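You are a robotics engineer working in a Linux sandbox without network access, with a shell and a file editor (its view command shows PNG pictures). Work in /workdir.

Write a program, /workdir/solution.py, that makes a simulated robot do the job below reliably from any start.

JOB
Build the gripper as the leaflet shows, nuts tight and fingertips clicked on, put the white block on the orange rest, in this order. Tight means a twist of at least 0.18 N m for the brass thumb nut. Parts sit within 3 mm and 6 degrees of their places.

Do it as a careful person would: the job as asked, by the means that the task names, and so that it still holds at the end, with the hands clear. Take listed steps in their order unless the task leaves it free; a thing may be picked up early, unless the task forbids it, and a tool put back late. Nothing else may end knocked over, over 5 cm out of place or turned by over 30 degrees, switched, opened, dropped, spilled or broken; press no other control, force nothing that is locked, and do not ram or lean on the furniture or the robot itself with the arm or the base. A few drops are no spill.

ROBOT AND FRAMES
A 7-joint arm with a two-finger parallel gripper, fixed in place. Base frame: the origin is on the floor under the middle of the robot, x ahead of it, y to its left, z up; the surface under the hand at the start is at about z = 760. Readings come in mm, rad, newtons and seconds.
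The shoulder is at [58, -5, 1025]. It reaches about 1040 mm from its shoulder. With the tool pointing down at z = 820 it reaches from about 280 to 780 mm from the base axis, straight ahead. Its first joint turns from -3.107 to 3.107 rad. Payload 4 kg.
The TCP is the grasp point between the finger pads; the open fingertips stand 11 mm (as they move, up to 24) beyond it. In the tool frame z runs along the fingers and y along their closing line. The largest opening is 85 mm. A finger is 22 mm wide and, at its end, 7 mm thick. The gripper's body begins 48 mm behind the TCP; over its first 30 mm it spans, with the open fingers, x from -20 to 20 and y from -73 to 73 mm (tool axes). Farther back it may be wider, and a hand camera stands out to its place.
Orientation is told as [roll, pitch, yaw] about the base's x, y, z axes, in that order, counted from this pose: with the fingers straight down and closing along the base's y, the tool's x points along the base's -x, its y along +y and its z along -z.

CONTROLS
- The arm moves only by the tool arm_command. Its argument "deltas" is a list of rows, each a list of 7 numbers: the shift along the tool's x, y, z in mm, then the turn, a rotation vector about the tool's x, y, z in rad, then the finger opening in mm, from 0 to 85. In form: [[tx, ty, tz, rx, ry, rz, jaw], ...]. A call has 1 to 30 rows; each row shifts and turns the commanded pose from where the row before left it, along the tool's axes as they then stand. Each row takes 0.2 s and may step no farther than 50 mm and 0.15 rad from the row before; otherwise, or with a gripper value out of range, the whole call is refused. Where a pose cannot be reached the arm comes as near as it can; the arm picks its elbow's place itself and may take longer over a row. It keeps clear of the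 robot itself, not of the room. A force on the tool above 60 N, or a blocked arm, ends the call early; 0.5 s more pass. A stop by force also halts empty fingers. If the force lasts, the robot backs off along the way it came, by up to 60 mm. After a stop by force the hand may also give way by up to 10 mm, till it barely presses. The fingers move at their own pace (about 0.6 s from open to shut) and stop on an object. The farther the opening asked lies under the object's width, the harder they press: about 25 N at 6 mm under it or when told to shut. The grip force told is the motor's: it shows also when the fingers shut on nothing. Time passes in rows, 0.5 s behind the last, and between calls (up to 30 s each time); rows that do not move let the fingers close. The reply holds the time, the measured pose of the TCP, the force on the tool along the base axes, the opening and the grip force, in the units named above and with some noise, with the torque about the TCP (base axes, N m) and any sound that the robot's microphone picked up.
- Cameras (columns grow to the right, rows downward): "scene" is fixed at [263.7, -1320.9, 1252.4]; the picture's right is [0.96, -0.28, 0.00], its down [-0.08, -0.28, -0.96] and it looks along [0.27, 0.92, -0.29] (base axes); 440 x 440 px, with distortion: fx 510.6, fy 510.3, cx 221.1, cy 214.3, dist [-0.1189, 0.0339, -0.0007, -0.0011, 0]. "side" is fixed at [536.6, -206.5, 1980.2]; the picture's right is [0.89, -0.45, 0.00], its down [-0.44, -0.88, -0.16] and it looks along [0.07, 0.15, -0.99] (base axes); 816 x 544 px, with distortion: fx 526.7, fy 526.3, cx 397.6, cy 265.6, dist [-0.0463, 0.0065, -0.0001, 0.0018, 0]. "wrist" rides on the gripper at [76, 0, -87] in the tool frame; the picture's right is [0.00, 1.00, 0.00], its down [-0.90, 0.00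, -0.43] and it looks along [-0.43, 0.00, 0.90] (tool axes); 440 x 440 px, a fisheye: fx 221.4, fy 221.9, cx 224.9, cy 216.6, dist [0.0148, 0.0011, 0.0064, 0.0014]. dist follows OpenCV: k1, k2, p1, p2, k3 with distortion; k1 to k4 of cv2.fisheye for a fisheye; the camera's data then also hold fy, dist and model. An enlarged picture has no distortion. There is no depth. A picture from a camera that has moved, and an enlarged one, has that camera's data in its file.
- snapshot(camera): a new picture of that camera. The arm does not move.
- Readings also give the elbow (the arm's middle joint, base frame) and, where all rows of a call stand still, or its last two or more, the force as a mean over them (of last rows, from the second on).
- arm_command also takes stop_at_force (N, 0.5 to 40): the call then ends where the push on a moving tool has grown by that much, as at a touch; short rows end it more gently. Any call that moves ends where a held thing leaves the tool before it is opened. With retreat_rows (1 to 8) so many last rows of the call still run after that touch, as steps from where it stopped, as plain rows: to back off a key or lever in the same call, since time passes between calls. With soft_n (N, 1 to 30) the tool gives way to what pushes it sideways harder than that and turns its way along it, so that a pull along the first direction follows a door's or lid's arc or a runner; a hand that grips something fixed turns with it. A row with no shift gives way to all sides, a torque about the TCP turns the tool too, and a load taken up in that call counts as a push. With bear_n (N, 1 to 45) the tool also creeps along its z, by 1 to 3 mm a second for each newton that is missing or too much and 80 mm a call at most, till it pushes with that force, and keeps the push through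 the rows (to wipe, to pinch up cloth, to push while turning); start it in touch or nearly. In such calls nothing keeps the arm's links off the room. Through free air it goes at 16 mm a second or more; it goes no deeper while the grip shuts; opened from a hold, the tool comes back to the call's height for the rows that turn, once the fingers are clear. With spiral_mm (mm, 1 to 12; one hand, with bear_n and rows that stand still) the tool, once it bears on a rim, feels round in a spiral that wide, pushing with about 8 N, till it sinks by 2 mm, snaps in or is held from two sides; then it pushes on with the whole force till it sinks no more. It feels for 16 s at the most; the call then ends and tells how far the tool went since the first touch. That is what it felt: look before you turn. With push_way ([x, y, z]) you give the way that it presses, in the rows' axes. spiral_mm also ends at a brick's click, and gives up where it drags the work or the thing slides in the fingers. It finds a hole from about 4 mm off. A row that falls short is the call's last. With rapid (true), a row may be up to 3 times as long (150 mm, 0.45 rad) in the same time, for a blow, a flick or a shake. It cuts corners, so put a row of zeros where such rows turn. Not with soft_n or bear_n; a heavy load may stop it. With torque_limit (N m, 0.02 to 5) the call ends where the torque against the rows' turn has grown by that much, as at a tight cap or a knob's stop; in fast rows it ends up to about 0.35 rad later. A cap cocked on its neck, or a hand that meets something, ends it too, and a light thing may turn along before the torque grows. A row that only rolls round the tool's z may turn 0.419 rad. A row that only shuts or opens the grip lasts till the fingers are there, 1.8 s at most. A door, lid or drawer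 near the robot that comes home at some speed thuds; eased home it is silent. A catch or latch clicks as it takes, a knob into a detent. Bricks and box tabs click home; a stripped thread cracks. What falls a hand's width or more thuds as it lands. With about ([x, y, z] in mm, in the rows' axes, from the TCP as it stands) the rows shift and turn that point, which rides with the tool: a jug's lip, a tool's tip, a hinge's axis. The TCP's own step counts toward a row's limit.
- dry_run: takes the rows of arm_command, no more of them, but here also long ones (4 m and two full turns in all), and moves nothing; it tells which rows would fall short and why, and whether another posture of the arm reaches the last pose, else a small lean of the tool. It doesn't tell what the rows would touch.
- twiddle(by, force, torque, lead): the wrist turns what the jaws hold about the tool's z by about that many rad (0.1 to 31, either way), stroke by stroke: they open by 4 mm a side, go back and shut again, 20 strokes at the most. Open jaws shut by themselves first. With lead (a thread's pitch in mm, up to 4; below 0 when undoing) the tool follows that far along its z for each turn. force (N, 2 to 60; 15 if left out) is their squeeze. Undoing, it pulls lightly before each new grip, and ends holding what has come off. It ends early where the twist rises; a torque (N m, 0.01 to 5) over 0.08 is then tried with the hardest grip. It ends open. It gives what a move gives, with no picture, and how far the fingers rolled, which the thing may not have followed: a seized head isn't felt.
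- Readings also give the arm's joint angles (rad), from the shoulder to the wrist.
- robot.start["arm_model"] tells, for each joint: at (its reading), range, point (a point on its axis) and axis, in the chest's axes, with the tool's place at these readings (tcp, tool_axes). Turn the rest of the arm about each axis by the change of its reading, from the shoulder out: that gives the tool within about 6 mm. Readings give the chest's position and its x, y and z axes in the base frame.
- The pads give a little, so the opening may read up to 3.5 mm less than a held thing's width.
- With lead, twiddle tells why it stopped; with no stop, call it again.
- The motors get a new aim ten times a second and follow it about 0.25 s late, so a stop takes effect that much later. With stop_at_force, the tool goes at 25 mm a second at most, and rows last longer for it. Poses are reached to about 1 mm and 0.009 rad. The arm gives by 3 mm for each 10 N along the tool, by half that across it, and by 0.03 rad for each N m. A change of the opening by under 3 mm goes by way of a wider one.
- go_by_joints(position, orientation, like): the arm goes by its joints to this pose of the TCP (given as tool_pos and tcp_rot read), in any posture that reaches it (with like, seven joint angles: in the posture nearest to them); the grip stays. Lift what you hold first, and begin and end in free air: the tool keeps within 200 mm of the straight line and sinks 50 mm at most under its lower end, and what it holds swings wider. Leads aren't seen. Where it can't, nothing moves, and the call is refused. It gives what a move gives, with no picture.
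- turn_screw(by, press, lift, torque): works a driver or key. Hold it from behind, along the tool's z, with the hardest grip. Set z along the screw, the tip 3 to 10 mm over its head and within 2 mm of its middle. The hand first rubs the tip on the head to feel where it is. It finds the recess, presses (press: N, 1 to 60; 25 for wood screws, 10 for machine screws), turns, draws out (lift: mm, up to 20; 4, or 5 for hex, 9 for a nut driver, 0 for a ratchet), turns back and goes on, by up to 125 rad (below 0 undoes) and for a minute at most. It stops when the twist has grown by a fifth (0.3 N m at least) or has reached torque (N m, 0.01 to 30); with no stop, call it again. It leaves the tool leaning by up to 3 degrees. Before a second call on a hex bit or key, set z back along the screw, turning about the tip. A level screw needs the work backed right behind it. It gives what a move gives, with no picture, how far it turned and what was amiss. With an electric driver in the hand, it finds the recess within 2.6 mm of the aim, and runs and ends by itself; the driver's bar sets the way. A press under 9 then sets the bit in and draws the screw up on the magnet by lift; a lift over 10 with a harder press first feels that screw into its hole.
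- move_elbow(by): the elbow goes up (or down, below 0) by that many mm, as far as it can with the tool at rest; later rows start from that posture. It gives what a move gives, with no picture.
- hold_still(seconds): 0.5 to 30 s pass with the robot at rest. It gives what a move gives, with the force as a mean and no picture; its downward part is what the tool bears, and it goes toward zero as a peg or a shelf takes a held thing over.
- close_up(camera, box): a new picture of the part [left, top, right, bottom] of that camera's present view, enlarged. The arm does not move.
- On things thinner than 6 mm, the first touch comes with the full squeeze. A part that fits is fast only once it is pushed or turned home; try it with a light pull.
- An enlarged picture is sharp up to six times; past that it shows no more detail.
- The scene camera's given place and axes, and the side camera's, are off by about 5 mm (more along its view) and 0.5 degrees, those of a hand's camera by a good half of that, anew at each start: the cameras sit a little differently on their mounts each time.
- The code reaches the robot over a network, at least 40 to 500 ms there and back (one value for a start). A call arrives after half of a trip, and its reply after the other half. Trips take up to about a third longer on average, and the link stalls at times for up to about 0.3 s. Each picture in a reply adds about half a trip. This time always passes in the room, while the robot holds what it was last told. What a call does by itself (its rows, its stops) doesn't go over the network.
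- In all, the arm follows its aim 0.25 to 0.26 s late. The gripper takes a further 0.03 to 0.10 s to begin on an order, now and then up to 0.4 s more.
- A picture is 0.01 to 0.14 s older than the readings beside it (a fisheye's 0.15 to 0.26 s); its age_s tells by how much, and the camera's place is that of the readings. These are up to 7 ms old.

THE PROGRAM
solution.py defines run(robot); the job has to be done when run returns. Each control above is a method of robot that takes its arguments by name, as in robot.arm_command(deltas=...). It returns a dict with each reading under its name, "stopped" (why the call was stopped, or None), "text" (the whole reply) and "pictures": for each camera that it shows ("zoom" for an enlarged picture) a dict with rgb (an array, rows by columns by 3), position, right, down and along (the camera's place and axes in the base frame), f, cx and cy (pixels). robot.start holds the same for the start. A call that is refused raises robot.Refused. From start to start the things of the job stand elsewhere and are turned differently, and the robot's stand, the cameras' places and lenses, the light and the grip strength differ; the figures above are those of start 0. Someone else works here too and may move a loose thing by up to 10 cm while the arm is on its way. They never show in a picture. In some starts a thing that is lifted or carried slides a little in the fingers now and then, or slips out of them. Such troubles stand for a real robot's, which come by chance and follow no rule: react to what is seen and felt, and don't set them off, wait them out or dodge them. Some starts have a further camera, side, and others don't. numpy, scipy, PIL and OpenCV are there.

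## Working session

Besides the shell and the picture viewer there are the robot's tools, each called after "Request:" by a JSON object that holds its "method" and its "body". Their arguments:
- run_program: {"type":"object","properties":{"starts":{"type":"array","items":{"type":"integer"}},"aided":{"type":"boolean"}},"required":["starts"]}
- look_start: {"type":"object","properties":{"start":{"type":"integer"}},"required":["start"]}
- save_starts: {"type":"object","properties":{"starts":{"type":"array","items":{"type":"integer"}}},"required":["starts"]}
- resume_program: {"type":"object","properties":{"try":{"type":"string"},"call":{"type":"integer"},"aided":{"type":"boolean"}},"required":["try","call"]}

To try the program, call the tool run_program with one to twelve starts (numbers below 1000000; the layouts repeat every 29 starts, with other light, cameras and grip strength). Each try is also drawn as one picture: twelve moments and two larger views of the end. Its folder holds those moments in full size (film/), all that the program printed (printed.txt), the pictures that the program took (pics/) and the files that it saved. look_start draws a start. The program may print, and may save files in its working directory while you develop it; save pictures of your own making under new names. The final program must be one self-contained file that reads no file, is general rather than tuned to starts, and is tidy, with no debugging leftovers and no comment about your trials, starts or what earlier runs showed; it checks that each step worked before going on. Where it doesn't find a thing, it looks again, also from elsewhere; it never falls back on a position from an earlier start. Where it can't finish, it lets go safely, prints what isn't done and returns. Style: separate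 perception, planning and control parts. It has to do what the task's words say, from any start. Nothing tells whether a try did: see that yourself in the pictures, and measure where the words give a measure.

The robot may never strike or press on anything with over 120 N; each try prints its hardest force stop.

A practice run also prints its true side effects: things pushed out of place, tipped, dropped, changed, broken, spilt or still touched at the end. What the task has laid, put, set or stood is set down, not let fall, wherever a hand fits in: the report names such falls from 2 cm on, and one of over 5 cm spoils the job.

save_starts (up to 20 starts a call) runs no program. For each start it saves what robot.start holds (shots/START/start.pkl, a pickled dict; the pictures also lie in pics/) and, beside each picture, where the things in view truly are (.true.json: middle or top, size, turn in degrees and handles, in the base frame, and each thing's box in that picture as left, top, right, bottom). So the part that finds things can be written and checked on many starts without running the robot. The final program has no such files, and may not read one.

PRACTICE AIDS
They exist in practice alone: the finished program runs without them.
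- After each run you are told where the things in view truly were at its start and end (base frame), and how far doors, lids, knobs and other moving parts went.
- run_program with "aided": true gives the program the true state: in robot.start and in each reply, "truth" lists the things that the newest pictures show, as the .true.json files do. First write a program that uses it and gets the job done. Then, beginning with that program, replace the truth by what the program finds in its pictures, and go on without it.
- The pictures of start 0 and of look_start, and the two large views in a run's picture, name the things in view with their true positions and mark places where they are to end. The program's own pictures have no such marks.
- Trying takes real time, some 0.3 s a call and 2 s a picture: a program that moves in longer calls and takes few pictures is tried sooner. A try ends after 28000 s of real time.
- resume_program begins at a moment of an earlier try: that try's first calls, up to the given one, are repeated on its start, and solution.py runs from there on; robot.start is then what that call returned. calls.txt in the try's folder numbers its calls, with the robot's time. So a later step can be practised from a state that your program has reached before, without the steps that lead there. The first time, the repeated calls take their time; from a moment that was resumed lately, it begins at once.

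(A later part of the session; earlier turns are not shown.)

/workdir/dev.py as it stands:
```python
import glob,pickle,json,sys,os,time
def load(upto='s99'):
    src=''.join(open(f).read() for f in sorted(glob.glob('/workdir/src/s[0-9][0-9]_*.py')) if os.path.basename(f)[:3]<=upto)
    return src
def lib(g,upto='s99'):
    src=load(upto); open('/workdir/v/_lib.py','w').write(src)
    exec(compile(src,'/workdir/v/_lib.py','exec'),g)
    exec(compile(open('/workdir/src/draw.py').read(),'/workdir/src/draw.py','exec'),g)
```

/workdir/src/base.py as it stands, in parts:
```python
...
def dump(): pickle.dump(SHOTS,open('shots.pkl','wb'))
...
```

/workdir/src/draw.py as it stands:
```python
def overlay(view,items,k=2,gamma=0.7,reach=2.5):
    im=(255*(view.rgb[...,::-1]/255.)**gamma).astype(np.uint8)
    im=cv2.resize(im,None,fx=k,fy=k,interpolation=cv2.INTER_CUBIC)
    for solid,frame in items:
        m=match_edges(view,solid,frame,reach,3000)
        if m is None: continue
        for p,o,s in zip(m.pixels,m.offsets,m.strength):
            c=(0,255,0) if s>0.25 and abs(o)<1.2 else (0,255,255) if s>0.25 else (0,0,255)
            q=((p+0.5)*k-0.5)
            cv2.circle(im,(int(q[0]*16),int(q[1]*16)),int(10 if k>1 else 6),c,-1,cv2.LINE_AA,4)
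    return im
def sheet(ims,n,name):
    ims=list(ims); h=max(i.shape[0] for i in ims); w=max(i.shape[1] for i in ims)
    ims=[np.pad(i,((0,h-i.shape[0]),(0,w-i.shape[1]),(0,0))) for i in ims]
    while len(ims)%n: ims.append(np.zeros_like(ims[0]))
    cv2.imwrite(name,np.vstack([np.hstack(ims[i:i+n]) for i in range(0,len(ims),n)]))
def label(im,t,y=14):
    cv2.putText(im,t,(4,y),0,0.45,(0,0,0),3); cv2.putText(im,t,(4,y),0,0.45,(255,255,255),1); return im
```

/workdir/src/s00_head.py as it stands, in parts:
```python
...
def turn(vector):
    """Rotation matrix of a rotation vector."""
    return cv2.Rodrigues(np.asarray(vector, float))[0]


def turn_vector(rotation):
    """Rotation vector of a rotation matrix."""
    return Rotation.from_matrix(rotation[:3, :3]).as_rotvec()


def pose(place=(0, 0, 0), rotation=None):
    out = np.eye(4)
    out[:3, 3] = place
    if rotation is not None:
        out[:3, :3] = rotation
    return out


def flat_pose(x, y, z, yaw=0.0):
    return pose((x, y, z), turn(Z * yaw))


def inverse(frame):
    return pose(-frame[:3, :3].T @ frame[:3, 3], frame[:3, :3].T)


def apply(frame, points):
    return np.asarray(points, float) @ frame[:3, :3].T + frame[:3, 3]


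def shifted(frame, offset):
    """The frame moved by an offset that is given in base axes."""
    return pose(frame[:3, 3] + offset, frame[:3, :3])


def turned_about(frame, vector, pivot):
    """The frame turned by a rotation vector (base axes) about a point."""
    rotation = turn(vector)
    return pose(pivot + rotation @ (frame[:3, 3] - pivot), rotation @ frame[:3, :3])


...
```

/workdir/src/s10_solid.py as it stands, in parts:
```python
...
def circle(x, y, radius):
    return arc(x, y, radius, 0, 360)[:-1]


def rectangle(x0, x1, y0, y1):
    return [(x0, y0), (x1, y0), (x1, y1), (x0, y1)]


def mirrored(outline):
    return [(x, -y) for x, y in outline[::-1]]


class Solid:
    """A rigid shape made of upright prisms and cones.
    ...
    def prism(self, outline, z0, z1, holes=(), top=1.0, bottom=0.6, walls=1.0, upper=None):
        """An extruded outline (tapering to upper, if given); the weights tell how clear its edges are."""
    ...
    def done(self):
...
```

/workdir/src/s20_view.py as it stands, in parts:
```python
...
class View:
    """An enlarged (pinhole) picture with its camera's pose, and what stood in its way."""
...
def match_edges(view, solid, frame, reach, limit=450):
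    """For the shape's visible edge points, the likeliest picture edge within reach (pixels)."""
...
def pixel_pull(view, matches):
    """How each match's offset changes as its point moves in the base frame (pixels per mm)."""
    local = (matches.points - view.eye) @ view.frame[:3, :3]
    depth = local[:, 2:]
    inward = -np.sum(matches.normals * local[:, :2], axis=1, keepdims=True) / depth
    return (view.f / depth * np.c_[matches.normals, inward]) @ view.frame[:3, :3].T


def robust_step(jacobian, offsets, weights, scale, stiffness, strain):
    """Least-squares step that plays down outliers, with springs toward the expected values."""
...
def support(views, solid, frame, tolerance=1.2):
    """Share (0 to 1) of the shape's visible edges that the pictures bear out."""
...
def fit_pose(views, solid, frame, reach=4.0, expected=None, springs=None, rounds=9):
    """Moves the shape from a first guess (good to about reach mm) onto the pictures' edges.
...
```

View /workdir/v/a.png

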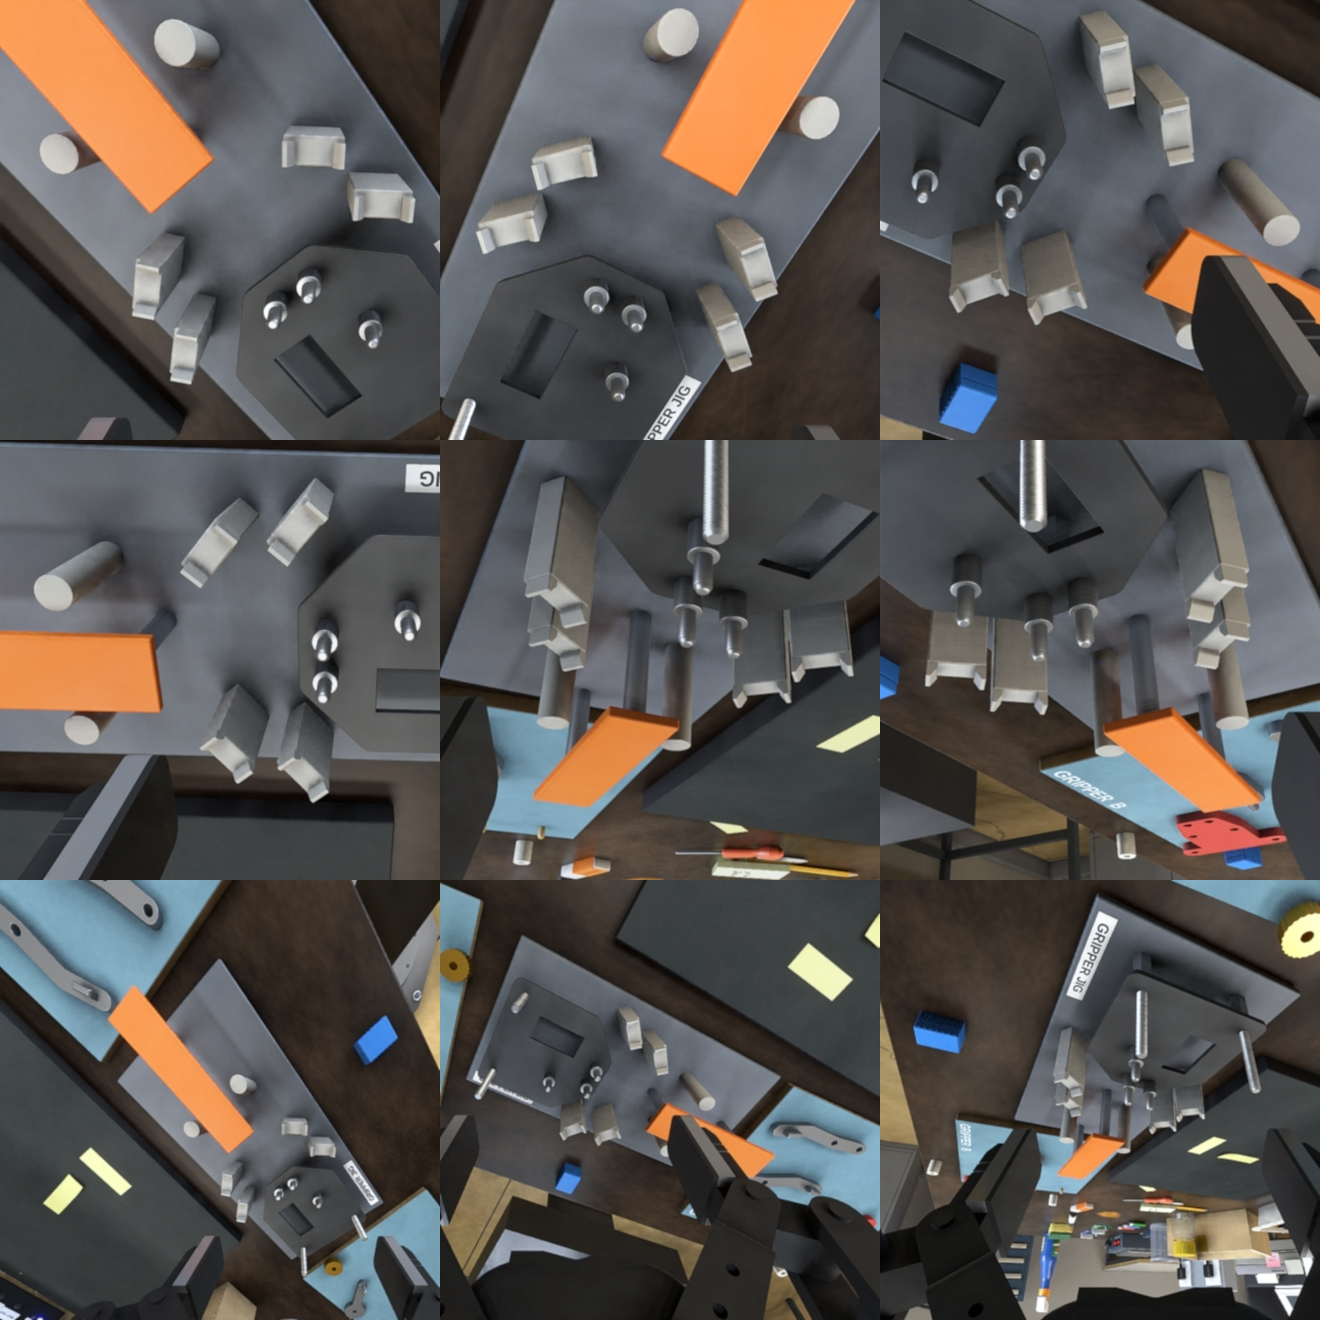

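```bash
cd /workdir; cat > v/pfit.py <<'EOF'
import sys; sys.path.insert(0,'/workdir')
import dev; from dev import *; dev.lib(globals(),'s20')
def delta(d): return pose(d[:3],turn(d[3:6]))
def pfit(shots,build,P,free,frame,mount,fit_mount=False,reaches=(12,8,6,4,3,2.5,2,2,2),flat=False,prior=0.3,verbose=True):
    P=dict(P)
    for reach in reaches:
        S=build(P); dS=[]
        for k in free:
            for e in (1e-4,-1e-4):
                S2=build(dict(P,**{k:P[k]+e}))
                if S2.points.shape==S.points.shape and np.abs(S2.points-S.points).max()<0.01: dS.append((S2.points-S.points)/e); break
            else: dS.append(np.zeros_like(S.points))
        rows=[];off=[];w=[]
        c=apply(frame,S.centre)
        for sh in shots:
            v=View(sh,mount); m=match_edges(v,S,frame,reach,1500)
            if m is None: continue
            pull=pixel_pull(v,m); pl=pull@v.frame[:3,:3]; loc=(m.points-v.eye)@v.frame[:3,:3]
            J=[pull,np.cross(m.points-c,pull),-pl*fit_mount,-np.cross(loc,pl)*fit_mount]+[np.sum(pull*(d[m.index]@frame[:3,:3].T),1)[:,None] for d in dS]
            rows.append(np.hstack(J)); off.append(m.offsets); w.append(m.weights*m.strength**2)
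        J=np.vstack(rows);off=np.concatenate(off);w=np.concatenate(w)
        K=np.diag([.1]*3+[1e9 if flat else 100]*2+[100]+[1]*3+[1e4]*3+[prior]*len(free))
        st=robust_step(J,off,w,0.6*reach,K,np.zeros(len(K)))
        frame=shifted(turned_about(frame,st[3:6],c),st[:3]); mount=mount@delta(st[6:12])
        for k,d in zip(free,st[12:]): P[k]+=d
    g=w>0.2
    if verbose:
        print('rms',np.sqrt(np.average(off**2,weights=w)).round(2),'good',g.mean().round(2),'pos',apply(frame,S.centre).round(2),'z0',frame[2,3].round(2),'rot',(Rotation.from_matrix(frame[:3,:3]).as_euler('xyz')/DEG).round(2))
        print('  ',{k:round(float(P[k]),2) for k in free})
        if fit_mount: print('   mount',mount[:3,3].round(2),turn_vector(mount).round(4))
    return P,frame,mount
EOF
cat > v/fj.py <<'EOF'
exec(open('/workdir/v/pfit.py').read())
def rr(o,a,x,y): 
    c,s=np.cos(a),np.sin(a); return [(x+c*u-s*v,y+s*u+c*v) for u,v in o]
def jig(P):
    g=type('G',(),P); s=Solid(2.0,1.0)
    s.prism(rectangle(g.bx0,g.bx1,-g.by,g.by),0,g.hb,bottom=0,walls=0)
    s.rim(rectangle(g.lx0,g.lx1,g.ly0,g.ly1),g.hb,1)
    half=[(g.nx,g.ny),(g.sx,g.py)]+arc(g.px+5,g.py-5,5,90,180)
    s.prism(half+mirrored(half),g.hp-g.tp,g.hp,holes=[rectangle(g.kx0,g.kx1,g.ky0,g.ky1)],walls=0)
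    for x,y in ((g.gx,-g.gy),(g.lx,g.ly),(g.lx,-g.ly)):
        s.pin(x,y,g.rs,g.hp,g.hs); s.pin(x,y,g.rp,g.hs,g.ht,g.tap,g.rt)
    for sg in (1,-1):
        s.pin(-121,sg*g.uy,g.ru,g.hp,g.hu,g.utap,g.rut)
        s.pin(g.ox,sg*g.oy,g.ro,g.hb,g.ho)
        for x,y in ((g.gx,g.gy),(g.lx,g.ly)):
            a=g.ang*DEG*sg
            s.prism(rr(rectangle(g.c0,g.c1,-g.cw,g.cw),a,x,y*sg),g.hb,g.hc,bottom=0.5)
            for e in (1,-1): s.prism(rr(rectangle(g.c0,g.c1,*sorted((e*g.e0,e*g.cw))),a,x,y*sg),g.hc,g.he,bottom=0,upper=rr(rectangle(g.c0,g.c1,*sorted((e*g.e1,e*g.e2))),a,x,y*sg),top=0.5,walls=0.5)
    s.prism(rectangle(g.rx0,g.rx1,-g.ry,g.ry),g.hr-g.tr,g.hr)
    return s.done()
P=dict(bx0=-145,bx1=145,by=75,hb=6,lx0=-137,lx1=-71,ly0=-71,ly1=-60,nx=-28,ny=20,sx=-58,py=49,px=-133,hp=41,tp=4,kx0=-103.5,kx1=-62.5,ky0=7.7,ky1=28.3,
 gx=-73,gy=18,lx=-41,ly=9,rs=5,hs=53,rp=3,ht=65,tap=2.5,rt=1.8,uy=37,ru=3,hu=85,utap=1,rut=2.3,ox=57,oy=29,ro=7,ho=60,ang=40,c0=45,c1=55,cw=11,hc=53,he=59,e0=7,e1=9,e2=11,rx0=22,rx1=143,ry=15,hr=60,tr=5)
if __name__=='__main__':
    S=pickle.load(open('runs/005_start27/shots.pkl','rb'))
    mount=delta(np.load('v/c27.npy')); F=flat_pose(473.5,195,757.7,-91*DEG)+0
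    F=shifted(F,[1.3,0,0])
    sh=[s for s in S if s['tag']!='jigC']+[S[2],S[5],S[11],S[14],S[26]]
    P,F,mount=pfit(sh,jig,P,[k for k in P if k not in('hu',)],F,mount,True,reaches=(16,14,12,10,8,6,4,3,2.5,2,2),flat=True)
    pickle.dump((P,F,mount),open('v/jig.pkl','wb'))
    J=jig(P)
    sheet([overlay(View(S[i],mount),[(J,F)]) for i in (12,15,1,19)],2,'v/a.png')
EOF
time python3 v/fj.py
```

```text
rms 0.69 good 0.86 pos [474.69 195.03 800.92] z0 758.42 rot [-1.000e-02  0.000e+00 -9.125e+01]
   {'bx0': -144.57, 'bx1': 143.25, 'by': 74.47, 'hb': 9.07, 'lx0': -138.46, 'lx1': -72.41, 'ly0': -71.35, 'ly1': -59.91, 'nx': -29.77, 'ny': 18.15, 'sx': -58.97, 'py': 48.7, 'px': -133.0, 'hp': 40.49, 'tp': 3.25, 'kx0': -103.98, 'kx1': -62.64, 'ky0': 7.25, 'ky1': 28.39, 'gx': -73.38, 'gy': 17.88, 'lx': -41.58, 'ly': 8.93, 'rs': 5.09, 'hs': 52.19, 'rp': 2.85, 'ht': 65.0, 'tap': 5.48, 'rt': 1.86, 'uy': 36.74, 'ru': 2.77, 'utap': 1.02, 'rut': 2.02, 'ox': 55.81, 'oy': 28.87, 'ro': 6.87, 'ho': 60.32, 'ang': 40.05, 'c0': 48.87, 'c1': 59.49, 'cw': 11.31, 'hc': 52.25, 'he': 58.43, 'e0': 5.9, 'e1': 11.51, 'e2': 11.5, 'rx0': 20.28, 'rx1': 141.39, 'ry': 15.36, 'hr': 67.92, 'tr': 3.79}
   mount [-1.46  2.16 -1.96] [ 0.0022 -0.0025  0.0012]
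real	0m36.300s
user	0m37.462s
sys	0m0.494s
```

View /workdir/v/a.png

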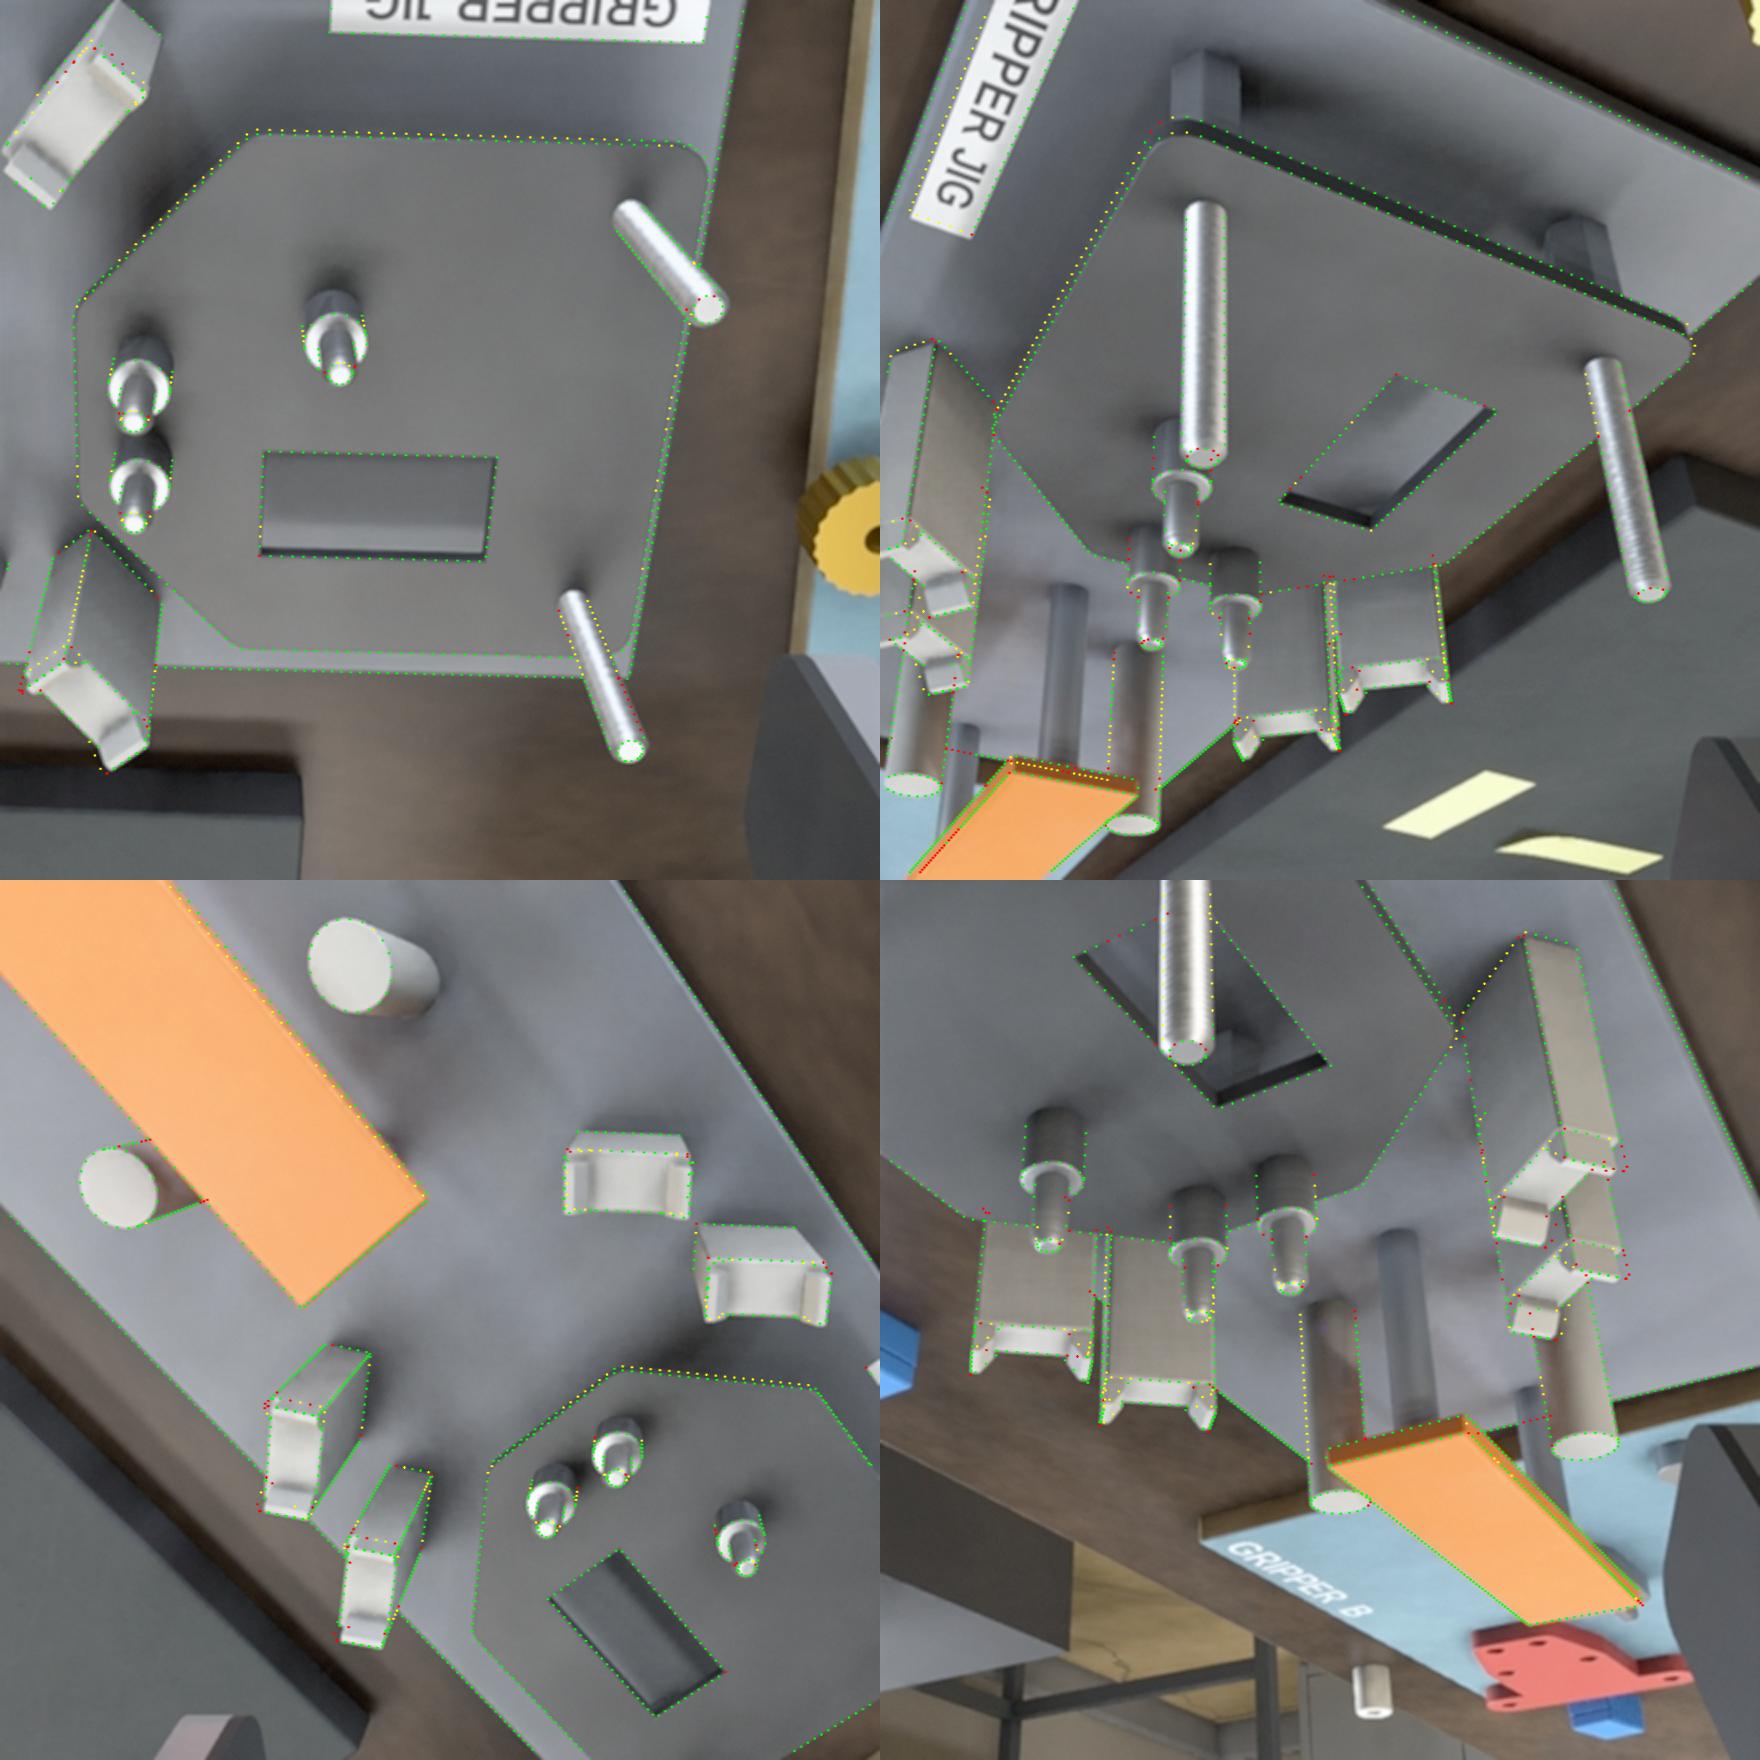

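```bash
cd /workdir; cat > v/fj2.py <<'EOF'
exec(open('/workdir/v/fj.py').read().split("if __name__")[0])
P,F,mount=pickle.load(open('v/jig.pkl','rb'))
S=pickle.load(open('runs/005_start27/shots.pkl','rb'))
fix=dict(bx0=-145,bx1=145,by=75,hu=85,gx=-73,gy=18,lx=-41,ly=9,uy=37,hs=52,hc=52,ho=60,hr=68,hp=40,oy=29,ang=40,tap=3,rt=1.8,rp=3,ru=3)
P.update(fix)
sh=[s for s in S if s['tag']!='jigC']+[S[2],S[5],S[11],S[14],S[26]]
fix.pop('gx');fix.pop('lx')
P,F,mount=pfit(sh,jig,P,[k for k in P if k not in fix],F,mount,True,reaches=(8,6,4,3,2.5,2,2),flat=False)
pickle.dump((P,F,mount),open('v/jig2.pkl','wb'))
J=jig(P)
for i in range(0,27,3):
    out=[]
    for j in (0,1):
        v=View(S[i+j],mount); G=fit_pose([v],J,F,reach=1.5)
        c=apply(F,[-60,0,50]); d=apply(G,[-60,0,50])-c
        out.append((d.round(2),(turn_vector(G@inverse(F))*1000).round(1),round(support([v],J,G),2)))
    print(i//3,*out[0],'|',*out[1],(S[i+1]['position']-S[i]['position']).round(1),(S[i+2]['position']-S[i]['position']).round(1))
EOF
time python3 v/fj2.py
```

```text
rms 0.7 good 0.85 pos [474.71 194.54 801.12] z0 758.62 rot [-1.000e-01  3.000e-02 -9.124e+01]
   {'hb': 8.33, 'lx0': -138.77, 'lx1': -72.21, 'ly0': -71.76, 'ly1': -60.25, 'nx': -29.28, 'ny': 18.23, 'sx': -58.69, 'py': 49.04, 'px': -133.24, 'tp': 3.03, 'kx0': -104.01, 'kx1': -62.39, 'ky0': 7.28, 'ky1': 28.57, 'gx': -73.26, 'lx': -41.24, 'rs': 5.13, 'ht': 64.88, 'utap': 1.3, 'rut': 2.0, 'ox': 56.84, 'ro': 6.92, 'c0': 49.21, 'c1': 59.88, 'cw': 11.4, 'he': 58.24, 'e0': 5.89, 'e1': 11.57, 'e2': 11.58, 'rx0': 20.96, 'rx1': 142.75, 'ry': 15.38, 'tr': 4.11}
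   mount [-1.45  2.31 -3.41] [ 0.0028 -0.0027  0.0011]
0 [-0.07  0.11  0.2 ] [-1.1 -0.8  1.2] 0.75 | [ 0.03 -0.08  0.12] [1.3 1.3 0. ] 0.7 [0. 0. 0.] [0.  0.  0.1]
1 [-0.25  0.09 -0.31] [ 1.2 -1.9 -0.9] 0.73 | [-0.   0.1 -0.1] [ 2.1 -1.4 -0.3] 0.69 [ 0.   0.  -0.1] [ 0.  -0.1  0. ]
2 [-0.1   0.15 -0.09] [-3.  -0.1  1.6] 0.65 | [-0.13 -0.03 -0.1 ] [-1.3 -1.7  0.7] 0.57 [0.  0.  0.1] [0. 0. 0.]
3 [ 0.11 -0.23 -0.02] [-6.6  0.6 -1.1] 0.66 | [ 0.14 -0.12  0.01] [ 0.3 -0.4 -0.5] 0.67 [ 0.1  0.  -0.1] [ 0.1  0.  -0.1]
4 [ 0.02  0.07 -0.03] [-2.8  0.7 -0.2] 0.66 | [-0.18 -0.01  0.05] [-0.9  1.2 -0.2] 0.68 [0.  0.1 0. ] [0.  0.1 0. ]
5 [ 0.31 -0.36 -0.23] [-1.1  0.9 -1.8] 0.6 | [-0.19  0.49  0.11] [-0.7 -0.2 -0.5] 0.62 [0.  0.  0.1] [0.  0.  0.2]
6 [-0.66 -0.3  -0.56] [-1.6  1.2  3. ] 0.59 | [-0.01  0.39  0.13] [-0.4 -1.4  1. ] 0.62 [-0.1  0.1  0.2] [-0.1  0.2  0.4]
7 [-0.31 -0.52 -0.39] [-2.2  1.3  1.5] 0.63 | [-0.01  0.04 -0.03] [-1.5 -1.   1.6] 0.59 [ 0.   0.1 -0.1] [-0.1  0.1 -0.1]
8 [0.1  0.04 0.06] [-0.   0.5  0.2] 0.75 | [ 0.18  0.04 -0.12] [ 1.3  0.3 -0.5] 0.69 [ 0.   0.1 -0.1] [ 0.   0.1 -0.1]
real	0m16.998s
user	0m17.743s
sys	0m0.324s
```

```bash
cd /workdir; cat > v/fp.py <<'EOF'
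exec(open('/workdir/v/pfit.py').read())
_,_,mount=pickle.load(open('v/jig2.pkl','rb'))
S=pickle.load(open('runs/006_start27/shots.pkl','rb'))
def arm(P,teeth):
    g=type('G',(),P); s=Solid()
    a0=np.degrees(np.arcsin(g.w/g.R)); o=arc(g.L,0,g.w,-90,90); a=a0
    for t in teeth:
        h=np.degrees(g.t0/g.R); o+=arc(0,0,g.R,a,t-h)[:-1]
        c,sn=np.cos(t*DEG),np.sin(t*DEG); r0=np.sqrt(g.R**2-g.t0**2)
        o+=[(c*u-sn*v,sn*u+c*v) for u,v in ((r0,-g.t0),(17.8,-g.t1),(g.Rt,-g.t2),(g.Rt,g.t2),(17.8,g.t1))]; a=t+h
    o+=arc(0,0,g.R,a,360-a0)
    return s.prism(o,0,g.h,[circle(0,0,g.rh)]).pin(g.L,0,g.rp,g.h,g.ht,g.tap,g.rt).done()
def link(P):
    g=type('G',(),P)
    return Solid().prism(arc(g.L,0,g.w,-90,90)+arc(0,0,g.w,90,270),0,g.h,[circle(0,0,g.rh)]).pin(g.L,0,g.rp,g.h,g.ht,g.tap,g.rt).done()
def finger(P,sg):
    g=type('G',(),P); a=np.degrees(np.arctan2(-9,32))
    o=arc(0,0,g.w,90+a,270+a)+[(g.ax,g.ay),(g.bx,-g.Y-g.w)]+arc(g.E,-g.Y,g.w,-90,90)+[(g.cx,-g.Y+g.w),(g.dx,g.dy)]
    H=[circle(0,0,g.rh),circle(g.hx,-g.hy*sg,g.rh)]
    if sg<0:o=mirrored(o)
    r=lambda a,b:rectangle(g.tx-a,g.tx+a,-g.Y*sg-b,-g.Y*sg+b)
    return Solid().prism(o,0,g.h,H).prism(r(g.ta,g.tb),g.h,g.tm,top=0.5,bottom=0).prism(r(g.ta,g.tb),g.tm,g.ht,bottom=0,upper=r(g.ta2,g.tb2)).done()
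def cover(P):
    g=type('G',(),P)
    half=arc(g.N-5,g.ny,5,0,76)+[(g.sx,g.W),(-48+g.R,g.W)]+arc(-48,37,g.R,0,180)
    H=[circle(x,y*e,r) for e in(1,-1) for x,y,r in((-48,37,g.r1),(0,18,g.r2),(32,9,g.r2))]
    return Solid(2).prism(half+mirrored(half),0,g.h,H).done()
def spacer(P):
    g=type('G',(),P); return Solid(1).prism(circle(0,0,g.R),0,g.h,[circle(0,0,g.r)]).done()
def rrect(a,b,r): return arc(a-r,b-r,r,0,90)+arc(r-a,b-r,r,90,180)+arc(r-a,r-b,r,180,270)+arc(a-r,r-b,r,270,360)
def tip(P):
    g=type('G',(),P); return Solid(1).prism(rectangle(-g.a,g.a,-g.b,g.b),0,g.h).done()
def servo(P):
    g=type('G',(),P)
    s=Solid().prism(rectangle(g.x0,g.x1,-g.b,g.b),0,g.h)
    s.prism(rectangle(g.f0,g.x0,-g.fb,g.fb),g.z0,g.z1).prism(rectangle(g.x1,g.f1,-g.fb,g.fb),g.z0,g.z1)
    s.pin(0,0,g.rb,g.h,g.hb).pin(0,0,g.rp,g.hb,g.ht,g.tap,g.rt)
    return s.done()
PA=dict(w=6.5,R=15.3,L=55,t0=1.4,t1=1.2,t2=0.45,Rt=19.8,h=8,rh=3.3,rp=3,ht=21,tap=2.5,rt=1.8)
jobs={1:(lambda P:arm(P,range(80,181,20)),PA),3:(lambda P:arm(P,range(170,291,20)),PA),
 2:(link,dict(w=6.5,L=55,h=8,rh=3.4,rp=3,ht=21,tap=2.5,rt=1.8)),4:(link,dict(w=6.5,L=55,h=8,rh=3.4,rp=3,ht=21,tap=2.5,rt=1.8)),
 5:(spacer,dict(R=12.7,h=15,r=3.3)),6:(spacer,dict(R=12.7,h=15,r=3.3)),7:(tip,dict(a=15,b=10.7,h=17)),12:(tip,dict(a=15,b=10.7,h=17)),
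 10:(cover,dict(N=40,ny=12.5,sx=3,W=26,R=10.5,r1=3.5,r2=3.9,h=8)),11:(spacer,dict(R=7.5,h=20,r=3.5)),13:(spacer,dict(R=7.5,h=20,r=3.5)),
 0:(servo,dict(x0=-30,x1=10,b=10,h=37,f0=-37,f1=17,fb=9,z0=27,z1=30,rb=5.5,hb=39,rp=3,ht=46,tap=1.5,rt=1.8))}
PF=dict(w=7.5,ax=29.5,ay=-16.3,bx=63.5,Y=25,E=98,cx=67,dx=34.5,dy=-2,rh=3.6,hx=32,hy=9,h=8,tx=88,ta=7,tb=3,tm=14.5,ht=17,ta2=6,tb2=2)
jobs[8]=(lambda P:finger(P,1),PF); jobs[9]=(lambda P:finger(P,-1),PF)
if __name__=='__main__':
  ims=[]
  for k in sorted(jobs):
    build,P=jobs[k]; sh=S[6*k:6*k+6]
    T=sorted([t for t in pickle.load(open('shots/27/start.pkl','rb')).get('truth',json.load(open('shots/27/pics/000_side.true.json'))['things']) if t['name'] not in('gripper jig','white block')],key=lambda t:-t['centre'][1])[k]
    M=build(P); F=flat_pose(*T['centre'],T['yaw']*DEG)@pose(-M.centre); F[2,3]=T['foot_top_z'][0]-1.4
    print(k,T['name'],T['centre'],T['yaw'],(M.high-M.low).round(1))
    F=fit_pose([View(s,mount) for s in sh],M,F,2.5)
    P,F,_=pfit(sh,build,P,list(P),F,mount,reaches=(8,6,4,3,2.5,2,2),prior=1.0)
    if k in(0,3,9,7): ims+=[overlay(View(sh[i],mount),[(build(P),F)],1.5) for i in (0,3)]
  sheet(ims,3,'v/a.png')
EOF
time python3 v/fp.py
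```

```text
0 gripper servo [482.0, 605.0, 793.0] -172.0 [54. 20. 46.]
rms 0.85 good 0.86 pos [483.21 605.23 792.2 ] z0 768.54 rot [   0.73   -0.33 -172.44]
   {'x0': -30.22, 'x1': 9.48, 'b': 9.94, 'h': 36.13, 'f0': -37.76, 'f1': 16.8, 'fb': 9.09, 'z0': 27.81, 'z1': 27.87, 'rb': 5.63, 'hb': 36.98, 'rp': 2.93, 'ht': 47.39, 'tap': 1.5, 'rt': 1.42}
1 gear arm [540.0, 553.0, 780.0] -4.0 [81.3 34.8 21. ]
rms 0.77 good 0.86 pos [540.37 553.45 779.22] z0 768.91 rot [ 0.01  0.53 -4.14]
   {'w': 6.45, 'R': 15.33, 'L': 55.15, 't0': 1.38, 't1': 1.05, 't2': 0.41, 'Rt': 19.73, 'h': 7.98, 'rh': 3.34, 'rp': 2.92, 'ht': 20.98, 'tap': 2.84, 'rt': 1.59}
2 finger link [384.0, 549.0, 780.0] 179.0 [67.9 13.  21. ]
rms 0.91 good 0.92 pos [383.96 548.98 779.25] z0 768.55 rot [ 5.0000e-01 -6.0000e-02  1.7905e+02]
   {'w': 6.21, 'L': 55.31, 'h': 8.26, 'rh': 3.49, 'rp': 2.96, 'ht': 21.31, 'tap': 1.62, 'rt': 1.59}
3 gear arm [518.0, 463.0, 780.0] -136.0 [81. 35. 21.]
rms 0.93 good 0.8 pos [518.58 462.73 779.69] z0 769.37 rot [ 4.0000e-02 -1.2000e-01 -1.3569e+02]
   {'w': 6.46, 'R': 15.4, 'L': 55.0, 't0': 1.42, 't1': 1.08, 't2': 0.44, 'Rt': 19.73, 'h': 7.6, 'rh': 3.33, 'rp': 2.95, 'ht': 20.56, 'tap': 5.88, 'rt': 1.91}
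4 finger link [302.0, 420.0, 770.0] 68.0 [67.9 13.  21. ]
rms 0.57 good 0.94 pos [302.76 420.33 769.55] z0 759.15 rot [1.000e-01 1.000e-02 6.816e+01]
   {'w': 6.48, 'L': 54.85, 'h': 7.59, 'rh': 3.4, 'rp': 2.95, 'ht': 20.8, 'tap': 2.93, 'rt': 1.56}
5 brass thumb nut [508.0, 377.0, 777.0] 166.0 [25.4 25.3 15. ]
rms 1.24 good 0.67 pos [508.37 377.21 777.04] z0 770.09 rot [-3.0000e-02  9.7000e-01  1.6956e+02]
   {'R': 12.76, 'h': 13.88, 'r': 3.37}
6 brass thumb nut [294.0, 317.0, 767.0] 40.0 [25.4 25.3 15. ]
rms 1.18 good 0.71 pos [294.44 316.86 766.87] z0 759.71 rot [ 0.16 -0.24 33.15]
   {'R': 12.74, 'h': 14.31, 'r': 3.33}
7 fingertip [324.0, 186.0, 769.0] -179.0 [30.  21.4 17. ]
rms 1.04 good 0.87 pos [324.26 185.71 767.49] z0 759.22 rot [  -0.58   -0.26 -178.52]
   {'a': 14.92, 'b': 10.88, 'h': 16.56}
8 gripper finger [505.0, -40.0, 778.0] 115.0 [113.  40.  17.]
rms 0.89 good 0.89 pos [505.9  -39.67 777.95] z0 770.09 rot [ -0.41   0.13 115.05]
   {'w': 7.53, 'ax': 28.87, 'ay': -16.02, 'bx': 63.71, 'Y': 24.39, 'E': 97.09, 'cx': 67.24, 'dx': 33.97, 'dy': -1.72, 'rh': 3.57, 'hx': 31.71, 'hy': 9.03, 'h': 7.09, 'tx': 87.28, 'ta': 7.11, 'tb': 2.8, 'tm': 14.56, 'ht': 15.76, 'ta2': 5.9, 'tb2': 2.37}
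9 gripper finger [433.0, -45.0, 778.0] -88.0 [113.  40.  17.]
rms 0.66 good 0.94 pos [433.75 -45.12 777.49] z0 769.41 rot [  0.85   0.17 -88.3 ]
   {'w': 7.52, 'ax': 29.03, 'ay': -15.93, 'bx': 64.09, 'Y': 24.27, 'E': 97.58, 'cx': 67.42, 'dx': 34.22, 'dy': -1.7, 'rh': 3.5, 'hx': 31.98, 'hy': 8.99, 'h': 7.16, 'tx': 87.73, 'ta': 6.96, 'tb': 2.44, 'tm': 15.42, 'ht': 16.09, 'ta2': 5.81, 'tb2': 2.38}
10 gear cover [392.0, -168.0, 774.0] 92.0 [98.5 94.9  8. ]
rms 0.53 good 0.97 pos [ 392.49 -167.67  773.04] z0 769.28 rot [-1.000e-02 -3.000e-02  9.168e+01]
   {'N': 39.84, 'ny': 12.72, 'sx': 2.99, 'W': 26.01, 'R': 10.44, 'r1': 3.48, 'r2': 3.76, 'h': 7.52}
11 nylon spacer [302.0, -178.0, 770.0] 96.0 [15.  14.9 20. ]
rms 0.62 good 0.98 pos [ 302.3  -178.04  769.31] z0 759.73 rot [ 6.000e-02 -4.000e-02  8.042e+01]
   {'R': 8.02, 'h': 19.16, 'r': 3.47}
12 fingertip [378.0, -281.0, 769.0] 105.0 [30.  21.4 17. ]
rms 1.05 good 0.84 pos [ 378.37 -281.12  767.4 ] z0 759.25 rot [ -0.18  -0.17 104.73]
   {'a': 14.93, 'b': 10.99, 'h': 16.3}
13 nylon spacer [520.0, -310.0, 770.0] -114.0 [15.  14.9 20. ]
rms 1.06 good 0.9 pos [ 520.3  -310.3   769.04] z0 759.36 rot [   0.25   -0.49 -103.05]
   {'R': 8.03, 'h': 19.37, 'r': 3.37}
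real	0m17.917s
user	0m21.203s
sys	0m0.619s
```

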